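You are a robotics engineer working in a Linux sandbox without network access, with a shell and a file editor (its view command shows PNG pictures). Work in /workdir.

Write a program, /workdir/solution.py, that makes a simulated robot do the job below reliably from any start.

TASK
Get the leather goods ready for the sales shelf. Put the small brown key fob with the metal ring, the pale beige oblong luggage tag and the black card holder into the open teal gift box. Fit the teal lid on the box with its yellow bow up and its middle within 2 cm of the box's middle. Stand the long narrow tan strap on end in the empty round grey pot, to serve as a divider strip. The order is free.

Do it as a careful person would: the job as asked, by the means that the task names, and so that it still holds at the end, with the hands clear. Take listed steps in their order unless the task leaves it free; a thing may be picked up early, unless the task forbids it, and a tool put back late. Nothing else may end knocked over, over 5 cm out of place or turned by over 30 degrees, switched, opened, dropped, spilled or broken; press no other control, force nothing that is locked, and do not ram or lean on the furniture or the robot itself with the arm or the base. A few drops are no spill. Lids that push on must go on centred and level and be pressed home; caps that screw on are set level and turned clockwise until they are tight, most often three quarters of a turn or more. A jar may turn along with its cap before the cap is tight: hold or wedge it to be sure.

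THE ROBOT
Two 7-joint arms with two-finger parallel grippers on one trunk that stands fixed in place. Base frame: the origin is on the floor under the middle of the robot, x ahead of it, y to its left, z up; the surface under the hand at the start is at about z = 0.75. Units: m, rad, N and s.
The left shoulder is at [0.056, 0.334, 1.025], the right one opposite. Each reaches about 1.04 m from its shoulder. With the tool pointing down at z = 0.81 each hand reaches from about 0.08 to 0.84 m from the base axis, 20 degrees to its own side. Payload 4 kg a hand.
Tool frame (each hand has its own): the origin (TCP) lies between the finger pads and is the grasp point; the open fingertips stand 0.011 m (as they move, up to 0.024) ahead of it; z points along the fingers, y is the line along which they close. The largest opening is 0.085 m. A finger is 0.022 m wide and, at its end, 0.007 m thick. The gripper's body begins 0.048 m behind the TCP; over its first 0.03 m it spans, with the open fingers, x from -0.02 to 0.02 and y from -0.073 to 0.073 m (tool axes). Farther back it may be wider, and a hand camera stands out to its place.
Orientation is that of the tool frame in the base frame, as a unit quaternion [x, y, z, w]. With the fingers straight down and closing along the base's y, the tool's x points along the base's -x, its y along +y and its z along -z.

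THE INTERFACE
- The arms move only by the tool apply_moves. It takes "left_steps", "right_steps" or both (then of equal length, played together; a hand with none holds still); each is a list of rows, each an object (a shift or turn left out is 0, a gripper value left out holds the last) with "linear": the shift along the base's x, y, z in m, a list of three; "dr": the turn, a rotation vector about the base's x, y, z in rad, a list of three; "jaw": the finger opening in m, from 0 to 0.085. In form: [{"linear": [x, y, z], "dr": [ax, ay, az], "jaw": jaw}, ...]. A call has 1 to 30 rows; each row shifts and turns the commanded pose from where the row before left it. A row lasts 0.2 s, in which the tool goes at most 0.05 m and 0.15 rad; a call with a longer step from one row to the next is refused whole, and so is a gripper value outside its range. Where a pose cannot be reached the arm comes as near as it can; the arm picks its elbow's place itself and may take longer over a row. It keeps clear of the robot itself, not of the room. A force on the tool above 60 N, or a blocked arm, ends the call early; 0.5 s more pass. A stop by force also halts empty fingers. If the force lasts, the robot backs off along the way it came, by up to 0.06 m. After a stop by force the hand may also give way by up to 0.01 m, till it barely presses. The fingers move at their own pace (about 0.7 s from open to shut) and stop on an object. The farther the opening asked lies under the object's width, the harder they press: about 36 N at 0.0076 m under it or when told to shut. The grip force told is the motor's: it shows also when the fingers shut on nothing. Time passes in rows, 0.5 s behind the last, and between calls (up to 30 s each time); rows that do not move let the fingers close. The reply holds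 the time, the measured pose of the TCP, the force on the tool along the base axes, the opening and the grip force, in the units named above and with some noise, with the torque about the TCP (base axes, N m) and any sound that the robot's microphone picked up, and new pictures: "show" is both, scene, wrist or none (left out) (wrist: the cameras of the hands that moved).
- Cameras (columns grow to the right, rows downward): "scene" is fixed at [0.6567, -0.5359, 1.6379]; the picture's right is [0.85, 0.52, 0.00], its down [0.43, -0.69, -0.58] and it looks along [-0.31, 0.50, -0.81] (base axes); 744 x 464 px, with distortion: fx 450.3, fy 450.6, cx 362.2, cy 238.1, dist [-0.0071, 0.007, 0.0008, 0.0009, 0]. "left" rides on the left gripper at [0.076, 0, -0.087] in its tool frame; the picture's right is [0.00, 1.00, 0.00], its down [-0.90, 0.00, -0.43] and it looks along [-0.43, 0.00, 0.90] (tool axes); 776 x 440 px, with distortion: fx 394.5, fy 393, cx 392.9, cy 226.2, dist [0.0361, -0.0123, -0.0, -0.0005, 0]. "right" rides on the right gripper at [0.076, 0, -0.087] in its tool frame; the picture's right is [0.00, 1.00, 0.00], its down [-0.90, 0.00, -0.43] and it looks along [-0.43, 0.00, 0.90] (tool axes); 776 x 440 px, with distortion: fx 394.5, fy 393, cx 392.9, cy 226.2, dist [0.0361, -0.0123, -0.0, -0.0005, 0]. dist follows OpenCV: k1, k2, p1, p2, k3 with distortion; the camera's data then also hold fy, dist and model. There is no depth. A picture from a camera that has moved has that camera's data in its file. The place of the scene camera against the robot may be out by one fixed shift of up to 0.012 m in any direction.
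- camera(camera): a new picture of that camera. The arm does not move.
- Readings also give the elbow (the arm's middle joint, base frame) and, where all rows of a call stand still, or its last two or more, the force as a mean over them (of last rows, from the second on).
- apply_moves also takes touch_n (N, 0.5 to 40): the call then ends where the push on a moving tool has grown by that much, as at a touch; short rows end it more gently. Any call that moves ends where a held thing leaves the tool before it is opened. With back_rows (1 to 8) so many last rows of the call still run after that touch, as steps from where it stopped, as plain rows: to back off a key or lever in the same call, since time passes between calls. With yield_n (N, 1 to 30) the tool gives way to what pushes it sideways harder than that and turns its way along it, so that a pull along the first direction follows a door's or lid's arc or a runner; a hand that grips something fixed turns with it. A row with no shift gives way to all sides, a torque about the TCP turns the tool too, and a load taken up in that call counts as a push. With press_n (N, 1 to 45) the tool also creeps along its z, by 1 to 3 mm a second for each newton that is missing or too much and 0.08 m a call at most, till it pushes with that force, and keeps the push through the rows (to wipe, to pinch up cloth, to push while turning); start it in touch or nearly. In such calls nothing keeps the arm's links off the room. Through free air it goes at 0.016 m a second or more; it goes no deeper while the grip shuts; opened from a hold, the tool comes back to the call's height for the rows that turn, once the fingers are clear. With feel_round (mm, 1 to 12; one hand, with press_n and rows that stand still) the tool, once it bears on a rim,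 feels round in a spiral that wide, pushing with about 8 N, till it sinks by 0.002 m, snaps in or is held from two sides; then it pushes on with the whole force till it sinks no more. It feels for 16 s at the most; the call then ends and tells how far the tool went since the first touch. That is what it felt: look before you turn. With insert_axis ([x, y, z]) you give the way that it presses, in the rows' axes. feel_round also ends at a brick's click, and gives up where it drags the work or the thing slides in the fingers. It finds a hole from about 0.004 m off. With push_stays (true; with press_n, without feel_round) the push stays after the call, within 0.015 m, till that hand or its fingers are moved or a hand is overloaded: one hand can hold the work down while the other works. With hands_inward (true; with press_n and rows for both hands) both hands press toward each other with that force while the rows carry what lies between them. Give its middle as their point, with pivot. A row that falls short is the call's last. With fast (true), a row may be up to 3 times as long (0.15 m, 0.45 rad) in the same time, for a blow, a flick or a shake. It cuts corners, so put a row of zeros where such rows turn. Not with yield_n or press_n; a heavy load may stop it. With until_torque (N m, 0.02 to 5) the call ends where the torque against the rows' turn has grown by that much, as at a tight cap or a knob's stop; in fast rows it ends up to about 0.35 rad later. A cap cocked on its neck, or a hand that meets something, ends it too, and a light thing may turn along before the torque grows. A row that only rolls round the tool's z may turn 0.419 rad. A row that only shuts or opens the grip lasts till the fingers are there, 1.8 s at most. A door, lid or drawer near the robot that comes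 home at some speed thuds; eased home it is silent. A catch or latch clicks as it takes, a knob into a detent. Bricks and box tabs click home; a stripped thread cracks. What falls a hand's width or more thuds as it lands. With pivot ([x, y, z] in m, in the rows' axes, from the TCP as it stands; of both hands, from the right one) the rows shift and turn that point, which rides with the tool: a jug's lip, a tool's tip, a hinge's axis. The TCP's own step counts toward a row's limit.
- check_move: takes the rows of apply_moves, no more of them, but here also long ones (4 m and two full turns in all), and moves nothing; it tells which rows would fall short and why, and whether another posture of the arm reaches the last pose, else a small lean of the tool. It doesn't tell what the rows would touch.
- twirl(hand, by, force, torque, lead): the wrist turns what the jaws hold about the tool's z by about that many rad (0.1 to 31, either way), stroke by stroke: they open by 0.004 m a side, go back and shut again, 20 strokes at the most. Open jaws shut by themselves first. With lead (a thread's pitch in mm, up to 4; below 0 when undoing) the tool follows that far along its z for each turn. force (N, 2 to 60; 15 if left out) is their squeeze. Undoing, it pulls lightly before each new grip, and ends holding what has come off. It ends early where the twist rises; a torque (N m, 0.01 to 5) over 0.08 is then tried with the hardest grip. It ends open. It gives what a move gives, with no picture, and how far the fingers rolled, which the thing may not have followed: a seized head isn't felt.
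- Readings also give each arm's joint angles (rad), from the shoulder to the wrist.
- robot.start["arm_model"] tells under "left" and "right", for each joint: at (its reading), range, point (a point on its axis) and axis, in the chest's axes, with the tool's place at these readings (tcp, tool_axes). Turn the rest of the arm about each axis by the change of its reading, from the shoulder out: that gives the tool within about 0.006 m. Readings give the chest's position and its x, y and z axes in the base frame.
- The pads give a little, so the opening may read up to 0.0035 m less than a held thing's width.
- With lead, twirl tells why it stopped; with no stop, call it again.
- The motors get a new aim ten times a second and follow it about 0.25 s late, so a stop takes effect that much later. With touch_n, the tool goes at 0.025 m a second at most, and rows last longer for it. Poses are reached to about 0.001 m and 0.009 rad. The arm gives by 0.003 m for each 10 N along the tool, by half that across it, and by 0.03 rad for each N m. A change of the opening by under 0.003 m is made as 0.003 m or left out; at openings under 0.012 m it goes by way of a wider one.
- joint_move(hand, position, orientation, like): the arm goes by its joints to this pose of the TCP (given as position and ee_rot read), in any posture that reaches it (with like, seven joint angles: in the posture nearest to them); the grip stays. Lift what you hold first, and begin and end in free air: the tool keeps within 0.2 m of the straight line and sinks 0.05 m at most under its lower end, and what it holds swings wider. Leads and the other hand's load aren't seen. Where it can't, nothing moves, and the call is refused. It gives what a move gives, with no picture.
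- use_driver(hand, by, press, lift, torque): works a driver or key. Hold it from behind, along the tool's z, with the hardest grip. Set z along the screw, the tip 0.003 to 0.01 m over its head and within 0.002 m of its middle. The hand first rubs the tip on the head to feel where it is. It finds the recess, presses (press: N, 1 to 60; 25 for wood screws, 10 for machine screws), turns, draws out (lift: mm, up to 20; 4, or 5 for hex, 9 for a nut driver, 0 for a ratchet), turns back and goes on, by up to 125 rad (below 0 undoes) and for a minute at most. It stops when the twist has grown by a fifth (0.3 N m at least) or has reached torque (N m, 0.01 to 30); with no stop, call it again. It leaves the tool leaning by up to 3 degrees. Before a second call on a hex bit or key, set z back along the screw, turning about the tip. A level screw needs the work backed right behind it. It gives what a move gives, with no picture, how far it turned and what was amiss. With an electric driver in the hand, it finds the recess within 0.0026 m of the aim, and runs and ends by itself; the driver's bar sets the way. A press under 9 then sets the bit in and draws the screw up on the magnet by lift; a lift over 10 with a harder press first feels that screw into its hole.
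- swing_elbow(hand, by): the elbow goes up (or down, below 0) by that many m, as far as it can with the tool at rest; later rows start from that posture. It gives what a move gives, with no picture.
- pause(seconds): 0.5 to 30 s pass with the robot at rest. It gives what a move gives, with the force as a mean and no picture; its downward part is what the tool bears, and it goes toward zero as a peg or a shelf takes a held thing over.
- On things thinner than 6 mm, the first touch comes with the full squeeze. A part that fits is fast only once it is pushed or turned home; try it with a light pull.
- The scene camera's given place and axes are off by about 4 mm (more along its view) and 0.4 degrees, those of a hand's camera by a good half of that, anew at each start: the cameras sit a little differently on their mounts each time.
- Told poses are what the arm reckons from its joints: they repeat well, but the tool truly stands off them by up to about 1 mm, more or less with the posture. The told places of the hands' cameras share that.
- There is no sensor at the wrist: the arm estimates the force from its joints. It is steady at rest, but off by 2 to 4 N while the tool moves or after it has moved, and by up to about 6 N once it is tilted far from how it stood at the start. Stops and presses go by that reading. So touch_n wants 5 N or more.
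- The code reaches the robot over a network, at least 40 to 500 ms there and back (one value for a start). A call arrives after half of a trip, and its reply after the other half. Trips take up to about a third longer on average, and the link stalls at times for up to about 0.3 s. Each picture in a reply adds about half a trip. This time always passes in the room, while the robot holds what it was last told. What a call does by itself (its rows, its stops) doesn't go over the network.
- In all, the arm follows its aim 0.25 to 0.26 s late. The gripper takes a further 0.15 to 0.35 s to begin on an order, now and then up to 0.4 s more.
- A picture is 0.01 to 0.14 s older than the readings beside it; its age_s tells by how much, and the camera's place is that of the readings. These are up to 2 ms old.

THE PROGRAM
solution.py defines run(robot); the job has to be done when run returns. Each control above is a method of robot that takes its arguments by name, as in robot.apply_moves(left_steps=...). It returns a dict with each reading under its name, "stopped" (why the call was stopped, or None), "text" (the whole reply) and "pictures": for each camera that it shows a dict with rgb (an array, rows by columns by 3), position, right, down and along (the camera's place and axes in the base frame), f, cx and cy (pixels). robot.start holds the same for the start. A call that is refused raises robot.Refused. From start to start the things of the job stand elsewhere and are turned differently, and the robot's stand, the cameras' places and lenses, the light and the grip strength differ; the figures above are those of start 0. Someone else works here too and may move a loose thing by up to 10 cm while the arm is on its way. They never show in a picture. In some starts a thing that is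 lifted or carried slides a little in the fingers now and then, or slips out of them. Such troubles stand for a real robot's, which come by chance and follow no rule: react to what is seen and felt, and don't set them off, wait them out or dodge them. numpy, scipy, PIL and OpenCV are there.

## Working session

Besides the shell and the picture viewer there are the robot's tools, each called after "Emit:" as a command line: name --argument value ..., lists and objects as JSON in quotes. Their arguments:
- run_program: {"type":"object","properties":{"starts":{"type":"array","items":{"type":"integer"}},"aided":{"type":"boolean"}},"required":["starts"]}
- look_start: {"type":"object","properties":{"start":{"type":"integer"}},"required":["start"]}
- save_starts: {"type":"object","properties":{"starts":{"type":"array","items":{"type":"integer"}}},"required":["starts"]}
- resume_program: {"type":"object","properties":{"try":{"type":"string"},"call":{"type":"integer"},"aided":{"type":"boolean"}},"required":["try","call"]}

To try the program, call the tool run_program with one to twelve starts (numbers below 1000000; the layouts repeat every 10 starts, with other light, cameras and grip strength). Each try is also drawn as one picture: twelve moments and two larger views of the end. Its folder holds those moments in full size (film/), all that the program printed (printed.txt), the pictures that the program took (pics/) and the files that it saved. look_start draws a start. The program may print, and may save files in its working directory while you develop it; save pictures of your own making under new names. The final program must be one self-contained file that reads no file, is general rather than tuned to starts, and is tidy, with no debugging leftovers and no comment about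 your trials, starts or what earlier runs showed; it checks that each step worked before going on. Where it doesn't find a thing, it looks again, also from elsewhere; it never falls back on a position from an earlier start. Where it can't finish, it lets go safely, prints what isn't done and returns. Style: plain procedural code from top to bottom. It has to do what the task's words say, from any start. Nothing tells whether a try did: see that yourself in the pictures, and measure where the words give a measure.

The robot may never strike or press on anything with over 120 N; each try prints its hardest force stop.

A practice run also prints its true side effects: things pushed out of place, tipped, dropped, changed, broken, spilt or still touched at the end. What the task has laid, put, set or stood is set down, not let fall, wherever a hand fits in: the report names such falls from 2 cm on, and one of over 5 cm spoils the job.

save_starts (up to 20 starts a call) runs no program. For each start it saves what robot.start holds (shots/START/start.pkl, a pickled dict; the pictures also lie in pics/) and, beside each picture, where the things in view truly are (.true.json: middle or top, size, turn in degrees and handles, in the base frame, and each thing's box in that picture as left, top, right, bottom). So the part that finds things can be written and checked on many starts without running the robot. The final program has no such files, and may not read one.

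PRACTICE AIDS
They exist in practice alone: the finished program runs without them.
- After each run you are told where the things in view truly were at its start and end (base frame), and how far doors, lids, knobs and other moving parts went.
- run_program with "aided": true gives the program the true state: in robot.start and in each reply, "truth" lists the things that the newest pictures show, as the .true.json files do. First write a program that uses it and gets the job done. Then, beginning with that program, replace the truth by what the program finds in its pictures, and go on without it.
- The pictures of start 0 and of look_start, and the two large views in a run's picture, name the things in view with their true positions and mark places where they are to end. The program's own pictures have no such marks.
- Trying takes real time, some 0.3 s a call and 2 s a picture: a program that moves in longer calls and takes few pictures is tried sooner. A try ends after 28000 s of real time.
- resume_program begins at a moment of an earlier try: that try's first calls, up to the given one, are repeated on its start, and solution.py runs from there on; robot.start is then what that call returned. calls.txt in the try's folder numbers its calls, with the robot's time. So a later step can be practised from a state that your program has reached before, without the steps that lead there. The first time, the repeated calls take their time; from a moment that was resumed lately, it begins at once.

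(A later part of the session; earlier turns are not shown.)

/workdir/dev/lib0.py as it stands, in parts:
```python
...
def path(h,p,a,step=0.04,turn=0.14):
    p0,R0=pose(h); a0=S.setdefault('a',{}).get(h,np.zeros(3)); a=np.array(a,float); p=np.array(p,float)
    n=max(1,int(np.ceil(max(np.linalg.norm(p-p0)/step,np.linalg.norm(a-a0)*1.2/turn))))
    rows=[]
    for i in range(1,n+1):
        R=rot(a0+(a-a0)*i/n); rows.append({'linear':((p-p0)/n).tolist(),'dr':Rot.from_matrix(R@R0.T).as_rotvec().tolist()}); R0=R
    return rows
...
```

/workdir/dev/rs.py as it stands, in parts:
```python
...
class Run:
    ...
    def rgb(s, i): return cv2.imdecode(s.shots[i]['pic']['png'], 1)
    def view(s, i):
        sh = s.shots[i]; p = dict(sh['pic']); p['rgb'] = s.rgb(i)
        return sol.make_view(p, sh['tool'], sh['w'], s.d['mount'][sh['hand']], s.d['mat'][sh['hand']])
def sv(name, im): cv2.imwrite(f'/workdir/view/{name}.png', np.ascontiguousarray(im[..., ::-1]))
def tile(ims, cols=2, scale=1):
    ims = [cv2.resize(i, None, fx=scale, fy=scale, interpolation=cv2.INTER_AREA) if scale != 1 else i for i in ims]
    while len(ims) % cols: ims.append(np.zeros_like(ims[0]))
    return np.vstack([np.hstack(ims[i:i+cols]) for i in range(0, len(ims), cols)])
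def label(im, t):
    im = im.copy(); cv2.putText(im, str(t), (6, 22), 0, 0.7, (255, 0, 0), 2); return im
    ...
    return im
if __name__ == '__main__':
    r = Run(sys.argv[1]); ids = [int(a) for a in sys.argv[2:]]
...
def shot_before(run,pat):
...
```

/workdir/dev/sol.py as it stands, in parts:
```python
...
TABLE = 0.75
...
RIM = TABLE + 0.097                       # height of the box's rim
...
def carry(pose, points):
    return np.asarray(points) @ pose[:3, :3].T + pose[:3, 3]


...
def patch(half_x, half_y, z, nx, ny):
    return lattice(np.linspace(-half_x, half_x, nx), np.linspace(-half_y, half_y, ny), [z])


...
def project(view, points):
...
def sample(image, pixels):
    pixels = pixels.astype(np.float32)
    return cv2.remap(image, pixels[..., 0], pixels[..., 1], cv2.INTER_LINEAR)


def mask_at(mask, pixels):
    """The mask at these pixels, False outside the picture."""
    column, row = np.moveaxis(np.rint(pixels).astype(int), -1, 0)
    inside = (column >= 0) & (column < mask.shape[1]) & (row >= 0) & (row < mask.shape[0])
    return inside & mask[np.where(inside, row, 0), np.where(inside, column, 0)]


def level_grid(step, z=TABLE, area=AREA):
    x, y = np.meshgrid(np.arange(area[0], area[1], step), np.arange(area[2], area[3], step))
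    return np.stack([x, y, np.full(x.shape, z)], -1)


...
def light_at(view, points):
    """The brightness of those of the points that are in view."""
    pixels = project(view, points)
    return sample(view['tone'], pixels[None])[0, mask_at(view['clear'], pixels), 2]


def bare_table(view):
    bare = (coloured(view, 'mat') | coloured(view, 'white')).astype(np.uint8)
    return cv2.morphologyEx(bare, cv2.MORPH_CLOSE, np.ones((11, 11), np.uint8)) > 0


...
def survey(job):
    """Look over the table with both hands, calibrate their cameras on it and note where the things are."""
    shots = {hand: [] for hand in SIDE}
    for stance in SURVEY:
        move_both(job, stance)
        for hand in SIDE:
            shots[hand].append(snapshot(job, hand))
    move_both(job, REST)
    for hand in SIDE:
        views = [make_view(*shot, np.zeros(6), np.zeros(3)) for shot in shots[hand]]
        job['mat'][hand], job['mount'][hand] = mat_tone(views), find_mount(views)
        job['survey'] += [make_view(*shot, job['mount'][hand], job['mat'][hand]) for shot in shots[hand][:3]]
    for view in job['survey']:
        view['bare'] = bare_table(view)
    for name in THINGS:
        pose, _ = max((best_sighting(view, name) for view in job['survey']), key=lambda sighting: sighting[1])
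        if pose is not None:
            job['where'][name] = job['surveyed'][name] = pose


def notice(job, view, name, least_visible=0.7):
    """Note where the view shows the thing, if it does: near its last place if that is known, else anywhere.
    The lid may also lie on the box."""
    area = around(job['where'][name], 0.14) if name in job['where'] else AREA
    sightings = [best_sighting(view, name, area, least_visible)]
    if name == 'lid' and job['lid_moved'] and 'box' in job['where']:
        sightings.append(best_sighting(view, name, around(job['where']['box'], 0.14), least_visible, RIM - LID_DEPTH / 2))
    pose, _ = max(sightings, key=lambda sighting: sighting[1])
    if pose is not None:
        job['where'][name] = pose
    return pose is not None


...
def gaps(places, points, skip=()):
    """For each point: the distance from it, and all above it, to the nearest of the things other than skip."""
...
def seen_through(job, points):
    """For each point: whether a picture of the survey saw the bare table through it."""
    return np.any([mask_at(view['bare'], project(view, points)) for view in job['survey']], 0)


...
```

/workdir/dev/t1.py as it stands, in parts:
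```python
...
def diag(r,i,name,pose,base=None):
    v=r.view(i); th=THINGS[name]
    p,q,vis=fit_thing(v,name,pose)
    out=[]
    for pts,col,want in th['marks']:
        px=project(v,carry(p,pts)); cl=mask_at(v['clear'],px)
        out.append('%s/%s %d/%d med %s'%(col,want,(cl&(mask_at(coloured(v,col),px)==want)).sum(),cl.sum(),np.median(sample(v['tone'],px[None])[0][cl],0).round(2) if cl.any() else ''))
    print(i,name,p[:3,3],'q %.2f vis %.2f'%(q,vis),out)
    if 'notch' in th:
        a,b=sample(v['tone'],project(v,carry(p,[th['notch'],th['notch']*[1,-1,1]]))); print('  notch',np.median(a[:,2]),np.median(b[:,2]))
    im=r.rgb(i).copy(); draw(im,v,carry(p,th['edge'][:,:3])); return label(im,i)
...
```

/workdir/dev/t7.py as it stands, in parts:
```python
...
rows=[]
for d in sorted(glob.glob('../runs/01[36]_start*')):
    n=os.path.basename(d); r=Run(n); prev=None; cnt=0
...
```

```bash
cd /workdir; sed -n 1,200p runs/016_start3/log.txt | cut -c1-220 | sed -n 11,140p
```

```text
   40  > pack  card holder
   53   = choose_grasp  left card holder -> [0.4216 0.2667 0.7677 1.473 -0 -0.035]
   57   shot 10 left [0.4206 0.2671 0.9901 1.473 0 0] off [-0.4 0.3 0.1] w 0.0853 J [0.3 0.2 0.2 1.8 -0 1.1 1.5]
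   57   sight card holder (P(0.4210 0.2667 0.7500|84.3 0.0 -0.0) 1)
   57   = choose_grasp  left card holder -> [0.4216 0.2667 0.7677 1.472 0 -0.035]
   70   = lower  left [0.4216 0.2667 0.7677 1.472 0 -0.035] 0.006 -> -0.0004455
   72   shot 11 left [0.422 0.2663 0.7673 1.472 0 -0.035] off [0.4 -0.4 0] w 0.0704 J [0.2 0.6 0.1 2.1 -0.2 0.5 1.6]
   72   fit card holder (P(0.4209 0.2663 0.7500|84.4 0.0 0.0) 0.8182 1)
   76   = take  card holder box -> left
   76   > bring
   76    path left 12 rows [0.42 0.27 0.89 1.47 0] [0.45 0.24 0.89 1.3 0] [0.54 0.15 0.89 0.77 0] .. [0.54 0.15 0.89 0.77 0]
   79    off [0.2 0.2 -1]
   79   < bring -> [0.5422 0.1494 0.7726 0.7723 0 0]
   80   shot 12 left [0.542 0.1497 0.885 0.7723 0 0] off [-0.2 0.3 -0.6] w 0.0592 J [0.3 0.6 -0 1.5 0 1 2] TRUE card holder [0.537, 0.156, 0.868] y44 t2
   80   fit card holder (P(0.5433 0.1493 0.8648|44.7 -0.3 -1.7) 0.6264 0.8283)
   80   = in_fingers  card holder P(0.0004 0.0000 0.0202|-179.9 0.2 178.3) -> P(-0.0006 -0.0012 0.0202|179.6 0.1 178.3)
   80   fit box (P(0.5410 0.1497 0.7500|0.1 0.0 -0.0) 0.6946 0.6375)
   93   = lower  left [0.5412 0.148 0.7826 0.8065 0 0] 0.014 -> -0.007195
  100   shot 13 left [0.5414 0.1496 0.9898 0.8065 0 0] off [0.4 -0.1 -0.2] w 0.0847 J [0.3 0.5 -0 1.3 0 1.3 2] TRUE card holder [0.539, 0.152, 0.757] y46 t0
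  100   sight box (P(0.5407 0.1497 0.7500|0.2 0.0 -0.0) 0.8375)
  100   = lies_in_box  card holder -> True
  100  < pack -> True
  100  > pack  luggage tag
  103   = choose_grasp  right luggage tag -> [0.3727 -0.3694 0.7657 -2.681 0 0]
  108   shot 14 right [0.3718 -0.3696 0.9902 -2.681 0 0] off [-0.9 -0.2 0.2] w 0.0853 J [0 0.1 0.2 2 -0 1.1 0.6]
  108   sight luggage tag (P(0.3723 -0.3691 0.7500|26.5 0.0 0.0) 0.9766)
  108   = choose_grasp  right luggage tag -> [0.3723 -0.3691 0.7657 -2.68 -0 0]
  122   = lower  right [0.3723 -0.3691 0.7657 -2.68 -0 0] 0.006 -> -0.0003444
  123   shot 15 right [0.3723 -0.3694 0.7655 -2.68 -0 0] off [0 -0.3 0.1] w 0.0724 J [-0.1 0.6 0.1 2.3 -0.1 0.3 0.7]
  123   fit luggage tag (P(0.3720 -0.3701 0.7500|26.5 0.0 0.0) 0.8651 1)
  127   = take  luggage tag box -> right
  127   > bring
  127    path right 22 rows [0.37 -0.37 0.88 -2.68 -0] [0.58 -0.15 0.88 -2.52 -0] [0.54 0.15 0.88 -2.35 0] .. [0.54 0.15 0.88 -2.35 0]
  133    off [1.1 -1.3 0.1]
  133   < bring -> [0.5407 0.1497 0.7714 -2.353 0 0]
  134   shot 16 right [0.5418 0.1483 0.8841 -2.353 0 0] off [1.1 -1.4 -0.3] w 0.0595 J [0.8 1.1 0 0.6 -0 1.4 0] TRUE luggage tag [0.542, 0.148, 0.867] y-44 t0
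  134   fit luggage tag (P(0.5422 0.1478 0.8654|45.5 -0.3 -0.4) 0.9004 0.7656)
  134   = in_fingers  luggage tag P(-0.0008 0.0000 0.0187|-0.0 -0.1 -180.0) -> P(-0.0002 0.0005 0.0187|-0.2 -0.1 -180.0)
  134   fit box (P(0.5400 0.1498 0.7500|0.0 0.0 -0.0) 0.896 0.6625)
  147   = lower  right [0.54 0.1498 0.7814 -2.356 0 0] 0.014 -> -0.001857
  154   shot 17 right [0.5266 0.1365 0.9899 -2.356 0 0] off [-0.2 -0.1 -0.1] w 0.0853 J [0.8 1 0 0.5 -0 1.7 0] TRUE luggage tag [0.54, 0.149, 0.761] y-44 t3
  154   sight lid (P(0.4520 -0.0745 0.7500|14.6 -0.0 0.0) 0.75)
  154   sight box (P(0.5401 0.1500 0.7500|0.1 -0.0 0.0) 0.9)
  154   = lies_in_box  luggage tag -> True
  154  < pack -> True
  154  > pack  key fob
  159   = choose_grasp  left key fob -> [0.3573 0.4243 0.7731 2.507 0 -0]
  164   shot 18 left [0.3568 0.4238 0.9906 2.507 0 0] off [-0.5 -0.5 0.6] w 0.0847 J [-0.1 0.1 0.3 2 -0 1.1 1]
  164   sight key fob (P(0.3568 0.4244 0.7500|-37.6 -0.0 -0.0) 0.919)
  164   = choose_grasp  left key fob -> [0.3568 0.4244 0.7731 2.486 0 -0]
  176   = lower  left [0.3568 0.4244 0.7731 2.486 0 -0] 0.006 -> -0.0005248
  177   shot 19 left [0.357 0.4241 0.7726 2.486 0 -0] off [0.2 -0.3 0] w 0.0364 J [-0.2 0.6 0.1 2.3 -0.2 0.3 1.2]
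  177   fit key fob (P(0.3564 0.4246 0.7500|-37.8 -0.0 0.0) 0.8788 1)
  181   = take  key fob box -> left
  181   > bring
  181    path left 16 rows [0.36 0.42 0.89 2.49 0] [0.44 0.38 0.89 2.45 0] [0.54 0.15 0.89 2.36 0] .. [0.54 0.15 0.89 2.36 0]
  185    off [-0.6 0 -1.3]
  185   < bring -> [0.5401 0.15 0.7778 2.357 0 0]
  186   shot 20 left [0.5399 0.1504 0.8907 2.357 0 0] off [-0.2 0.4 -0.1] w 0.0224 J [0.4 0.6 0.1 1.5 -0.1 1 0.5] TRUE key fob [0.547, 0.143, 0.87] y134 t0
  186   fit key fob (P(0.5390 0.1511 0.8669|-44.3 0.1 -0.4) 0.3974 0.5652)
  186   = in_fingers  key fob P(-0.0010 0.0000 0.0238|0.1 -0.3 -180.0) -> None
  186   > put_back  left
  204    = lower  left [0.357 0.4241 0.7732 2.486 0 -0] 0.004 -> 0.0008081
  208   < put_back -> None
  208  < pack -> False
  208  > pack  key fob
  211   = choose_grasp  left key fob -> [0.357 0.4245 0.7731 2.477 -0 -0]
  216   shot 21 left [0.3578 0.4247 0.9892 2.477 0 0] off [0.8 0.2 -0.8] w 0.0853 J [-0.1 0.1 0.3 2 -0 1.1 1] TRUE key fob [0.366, 0.418, 0.753] y142 t0
  216   sight key fob (P(0.3571 0.4246 0.7500|-38.7 -0.0 -0.0) 0.8781)
  216   = choose_grasp  left key fob -> [0.3571 0.4246 0.7731 2.467 0 -0]
  228   = lower  left [0.3571 0.4246 0.7731 2.467 0 -0] 0.006 -> -0.0003248
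  230   shot 22 left [0.3566 0.4247 0.7728 2.467 0 -0] off [-0.5 0.1 0] w 0.036 J [-0.2 0.6 0.1 2.3 -0.2 0.3 1.2]
  230   fit key fob (P(0.3571 0.4247 0.7500|-38.0 -0.0 0.0) 0.9394 1)
  233   = take  key fob box -> left
  233   > bring
  233    path left 16 rows [0.36 0.42 0.89 2.47 0] [0.44 0.38 0.89 2.44 0] [0.54 0.15 0.89 2.36 0] .. [0.54 0.15 0.89 2.36 0]
  238    off [-0.4 0.3 -1]
  238   < bring -> [0.5401 0.15 0.7778 2.357 0 0]
  239   shot 23 left [0.5399 0.15 0.8907 2.357 0 0] off [-0.2 0 -0.1] w 0.0224 J [0.4 0.6 0.1 1.5 -0.1 1 0.5] TRUE key fob [0.548, 0.142, 0.87] y136 t1
  239   fit key fob (P(0.5400 0.1501 0.8668|-43.4 -0.1 -0.3) 0.4336 0.5652)
  239   = in_fingers  key fob P(0.0001 0.0000 0.0239|-0.6 0.0 -180.0) -> None
  239   > put_back  left
  257    = lower  left [0.3566 0.4247 0.7734 2.467 0 -0] 0.004 -> 0.0004081
  261   < put_back -> None
  261  < pack -> False
  261  > pack  key fob
  264   = choose_grasp  left key fob -> [0.3567 0.4245 0.7731 2.474 -0 -0]
  269   shot 24 left [0.3573 0.4257 0.9901 2.474 0 0] off [0.6 1.2 0.1] w 0.0853 J [-0.1 0.1 0.3 2 -0 1.1 1] TRUE key fob [0.366, 0.417, 0.753] y142 t0
  269   sight key fob (P(0.3573 0.4243 0.7500|-38.9 -0.0 -0.0) 0.8373)
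  269   = choose_grasp  left key fob -> [0.3573 0.4243 0.7731 2.462 0 -0]
  281   = lower  left [0.3573 0.4243 0.7731 2.462 0 -0] 0.006 -> -0.0004248
  282   shot 25 left [0.3578 0.4242 0.7727 2.462 0 -0] off [0.5 -0.1 0] w 0.036 J [-0.2 0.6 0.2 2.3 -0.3 0.3 1.3]
  282   fit key fob (P(0.3572 0.4246 0.7500|-38.4 -0.0 0.0) 0.9394 1)
  286   = take  key fob box -> left
  286   > bring
  286    path left 16 rows [0.36 0.42 0.89 2.46 0] [0.44 0.38 0.89 2.44 0] [0.54 0.15 0.89 2.36 0] .. [0.54 0.15 0.89 2.36 0]
  291    off [0.3 0 -0.3]
  291   < bring -> [0.5401 0.15 0.7778 2.357 0 0]
  292   shot 26 left [0.5401 0.1504 0.8909 2.357 0 0] off [0 0.4 0.1] w 0.0224 J [0.5 0.6 0.2 1.5 -0.1 1 0.5] TRUE key fob [0.548, 0.143, 0.87] y134 t0
  292   fit key fob (P(0.5402 0.1520 0.8670|-50.2 0.2 -0.1) 0.4545 0.5652)
  292   = in_fingers  key fob P(-0.0008 0.0000 0.0239|-0.8 -0.3 -179.9) -> P(-0.0011 -0.0013 0.0239|4.9 -0.3 -179.9)
  292   fit box (P(0.5406 0.1500 0.7500|0.2 -0.0 -0.0) 0.7953 0.725)
  304   = lower  left [0.5406 0.15 0.7878 2.359 0 0] 0.014 -> -0.0003512
  311   shot 27 left [0.5409 0.1496 0.99 2.359 0 0] off [0.3 -0.4 0] w 0.0853 J [0.5 0.5 0.2 1.3 -0.1 1.3 0.5] TRUE key fob [0.549, 0.142, 0.765] y135 t3
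  311   sight box (P(0.5409 0.1501 0.7500|90.1 0.0 -0.0) 0.8372)
  311   = lies_in_box  key fob -> True
  311  < pack -> True
  311  > close_box 
  315   = choose_grasp  left lid -> [0.452 -0.0745 0.8016 0.4044 -0 -0]
  320   shot 28 left [0.4517 -0.0746 0.99 0.4044 0 0] off [-0.3 -0.1 0] w 0.0853 J [0.7 0.7 -0.2 1.1 0.1 1.4 1.9]
  320   sight lid (P(0.4532 -0.0744 0.7500|14.7 0.0 -0.0) 0.9931)
  320   = choose_grasp  left lid -> [0.4532 -0.0744 0.8016 0.4072 0 0]
  332   = lower  left [0.4532 -0.0744 0.8016 0.4072 0 0] 0.006 -> -0.0003408
  334   shot 29 left [0.4535 -0.0744 0.8013 0.4072 0 0] off [0.3 -0 0] w 0.0405 J [0.7 0.9 -0.2 1.4 0.2 0.9 1.8]
  334   fit lid (P(0.4533 -0.0746 0.7500|14.7 -0.0 -0.0) 1 0.6875)
  337   = take  lid box -> left
  337   > bring
  337    path left 15 rows [0.45 -0.07 0.99 0.41 0] [0.52 -0.04 0.99 0.34 0] [0.55 0.15 0.99 0.15 0] .. [0.55 0.15 0.99 0.15 0]
  341    off [-0.6 -0.5 0.4]
  341   < bring -> [0.541 0.1498 0.8746 0.1483 0.0012 -0.0043]
  343   shot 30 left [0.5527 0.1519 0.9907 0.1483 0.0012 -0.0043] off [-0.2 0.3 0.1] w 0.018 J [0.2 0.6 -0.3 1.3 0.2 1.3 2.5] TRUE lid [0.552, 0.152, 0.963] y1 t0
  343   fit lid (P(0.5527 0.1514 0.9371|1.3 -0.1 0.1) 1 0.6458)
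  343   = in_fingers  lid P(0.0000 0.0000 0.0536|-171.6 0.1 179.8) -> P(-0.0001 -0.0009 0.0536|-172.8 0.4 179.7)
  343   fit box (P(0.5410 0.1497 0.7500|90.1 0.0 -0.0) 0.7143 0.2687)
  364   shot 31 left [0.54 0.1502 0.9891 0.1286 0 0] off [-0.6 0.4 -0.9] w 0.0853 J [0.2 0.5 -0.3 1.3 0.2 1.3 2.5] TRUE lid [0.54, 0.149, 0.847] y0 t0
  364   sight lid (P(0.5411 0.1481 0.8202|0.1 0.1 0.3) 1)
  364   = lid_is_on  -> True
  364  < close_box -> True
  364  > stand_strap 
  373   shot 32 right [0.7001 -0.2009 0.99 -0.9999 0 0] off [-1.4 -1 0] w 0.0853 J [0.2 0.9 -0.1 0.5 0.1 1.7 1.9]
```

```bash
cd /workdir/dev; cat > jb.py <<'EOF'
from rs import *
def job_of(name, at=10):
    r=Run(name); job={'survey':[], 'where':dict(r.shots[at]['where']), 'surveyed':dict(r.shots[10]['where']), 'loads':{}, 'blocked':[], 'aim':{}, 'lid_moved':False}
    for i in range(6):
        v=r.view(i); v['bare']=bare_table(v); v['rgb']=r.rgb(i); job['survey'].append(v)
    return r,job
S=0.003
def topmap(job):
    g=level_grid(S,TABLE,(0.15,0.9,-0.62,0.62)); im=np.zeros(g.shape,np.uint8)
    for v in job['survey'][::-1]:
        p=project(v,g); m=mask_at(v['clear'],p); im[m]=sample(v['rgb'],p)[m]
    ground=g.reshape(-1,3); op=((seen_through(job,ground)|(gaps(job['surveyed'],ground)<0.02))&(gaps(job['where'],ground)>0.005)).reshape(g.shape[:2])
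    im[~op]=im[~op]*0.5+np.array([127,0,0])
    return np.ascontiguousarray(im.transpose(1,0,2)[::-1,::-1])
def px(p): return (int(round((0.62-p[1])/S)), int(round((0.9-p[0])/S)))
if __name__=='__main__':
    ims=[]
    for k in range(10):
        r,job=job_of(f'016_start{k}'); im=topmap(job)
        for n,p in job['where'].items(): cv2.putText(im,n.split()[-1][:3],px(p[:3,3]),0,0.4,(0,0,255),1)
        ims.append(label(im,k))
    sv('s',tile(ims,3))
EOF
python jb.py
```

```text
(no output)
```

View /workdir/view/s.png

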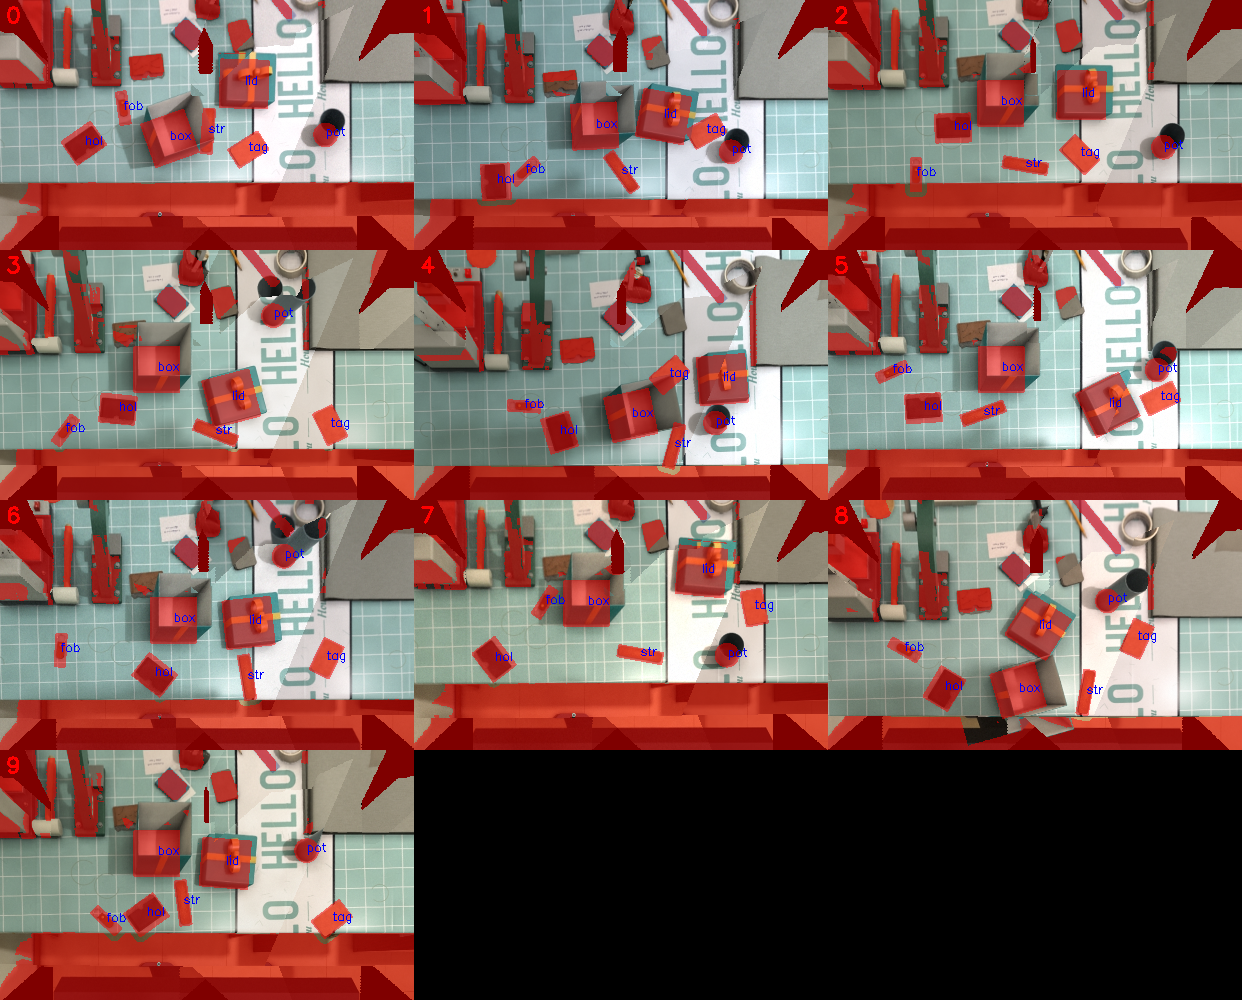

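```bash
cd /workdir/dev; cat > t8.py <<'EOF'
from rs import *
import glob,os
ims=[]
for d in sorted(glob.glob('../runs/01[36]_start*')):
    n=os.path.basename(d); r=Run(n); seen=0
    for i,l in shot_before(n,r'lies_in_box +card'):
        seen+=1
        if seen>2: break
        sh=r.shots[i]; v=r.view(i); box=r.shots[min(i+1,len(r.shots)-1)]['where'].get('box',sh['where'].get('box'))
        p=project(v,carry(box,patch(.065,.065,.097,2,2))); c=p.mean(0).astype(int)
        im=cv2.getRectSubPix(r.rgb(i),(260,260),(float(c[0]),float(c[1])))
        fl=carry(box,patch(.058,.058,.006,40,40)); eye=v['eye']; k=(RIM-fl[:,2])/(eye[2]-fl[:,2]); thru=carry(np.linalg.inv(box),fl+(eye-fl)*k[:,None]); ok=(abs(thru[:,:2])<.061).all(1)
        L=light_at(v,fl[ok]); T=sh['T'].get('card holder')
        print(n,i,l.split('->')[-1],'vis %.2f'%(len(L)/1600),np.percentile(L,[5,20,40,60,80,95]).round(2),T and (T['centre'],T['tilt']))
        ims.append(label(im,f'{n[1:3]}-{n[-1]} {i} {l.split()[-1][0]}'))
sv('s',tile(ims,7,.7))
EOF
python t8.py
```

```text
013_start0 13  True vis 1.00 [-1.99 -1.69 -1.25 -0.82 -0.1   0.05] ([0.468, 0.095, 0.756], 177)
013_start1 14  True vis 1.00 [-1.76 -1.47 -1.16 -0.69 -0.28  0.02] ([0.516, 0.081, 0.757], 0)
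013_start2 13  True vis 1.00 [-1.54 -1.3  -1.02 -0.53 -0.18  0.12] ([0.586, 0.105, 0.757], 0)
013_start3 13  True vis 1.00 [-1.57 -1.32 -1.05 -0.55 -0.12  0.12] ([0.539, 0.152, 0.757], 0)
013_start4 16  True vis 1.00 [-1.63 -1.4  -1.09 -0.66 -0.37  0.06] ([0.403, -0.033, 0.757], 0)
013_start5 13  True vis 1.00 [-1.63 -1.4  -1.13 -0.73 -0.13  0.06] ([0.546, 0.098, 0.757], 0)
013_start6 13  True vis 1.00 [-1.62 -1.35 -1.06 -0.61 -0.35  0.07] ([0.537, 0.107, 0.757], 0)
013_start7 13  True vis 1.00 [-1.72 -1.43 -1.13 -0.68 -0.35  0.02] ([0.587, 0.106, 0.757], 0)
013_start8 13  True vis 1.00 [-1.6  -1.44 -1.32 -0.7  -0.44 -0.3 ] ([0.322, 0.052, 0.757], 0)
013_start9 13  True vis 1.00 [-1.56 -1.33 -1.05 -0.66 -0.06  0.14] ([0.595, 0.148, 0.757], 0)
016_start0 12  False vis 1.00 [-0.82 -0.57 -0.33 -0.07  0.11  0.23] ([0.437, 0.305, 0.753], 0)
016_start0 17  True vis 1.00 [-1.76 -1.47 -1.15 -0.8  -0.14  0.05] ([0.48, 0.105, 0.757], 0)
016_start1 14  False vis 1.00 [-1.65 -1.34 -0.97 -0.61 -0.35  0.07] ([0.515, 0.082, 0.757], 0)
016_start1 16  True vis 1.00 [-1.61 -1.36 -1.05 -0.6  -0.34  0.08] ([0.515, 0.082, 0.757], 0)
016_start2 13  False vis 1.00 [-1.57 -1.34 -1.03 -0.64 -0.06  0.14] ([0.594, 0.095, 0.757], 0)
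016_start2 15  True vis 1.00 [-1.71 -1.46 -1.16 -0.75 -0.11  0.06] ([0.594, 0.095, 0.757], 0)
016_start3 13  True vis 1.00 [-1.56 -1.31 -1.04 -0.55 -0.09  0.13] ([0.539, 0.152, 0.757], 0)
016_start4 16  True vis 1.00 [-1.66 -1.49 -1.25 -0.74 -0.5  -0.09] ([0.408, -0.03, 0.757], 0)
016_start5 13  True vis 1.00 [-1.56 -1.31 -0.98 -0.5  -0.11  0.11] ([0.543, 0.104, 0.757], 0)
016_start6 13  True vis 1.00 [-1.6  -1.32 -1.03 -0.6  -0.15  0.1 ] ([0.536, 0.105, 0.757], 0)
016_start7 14  False vis 1.00 [-1.68 -1.38 -0.94 -0.63 -0.13  0.09] ([0.586, 0.104, 0.757], 0)
016_start7 16  True vis 1.00 [-1.72 -1.43 -1.07 -0.64 -0.15  0.07] ([0.586, 0.104, 0.757], 0)
016_start9 13  True vis 1.00 [-1.73 -1.48 -1.12 -0.63 -0.22 -0.02] ([0.592, 0.153, 0.757], 0)
```

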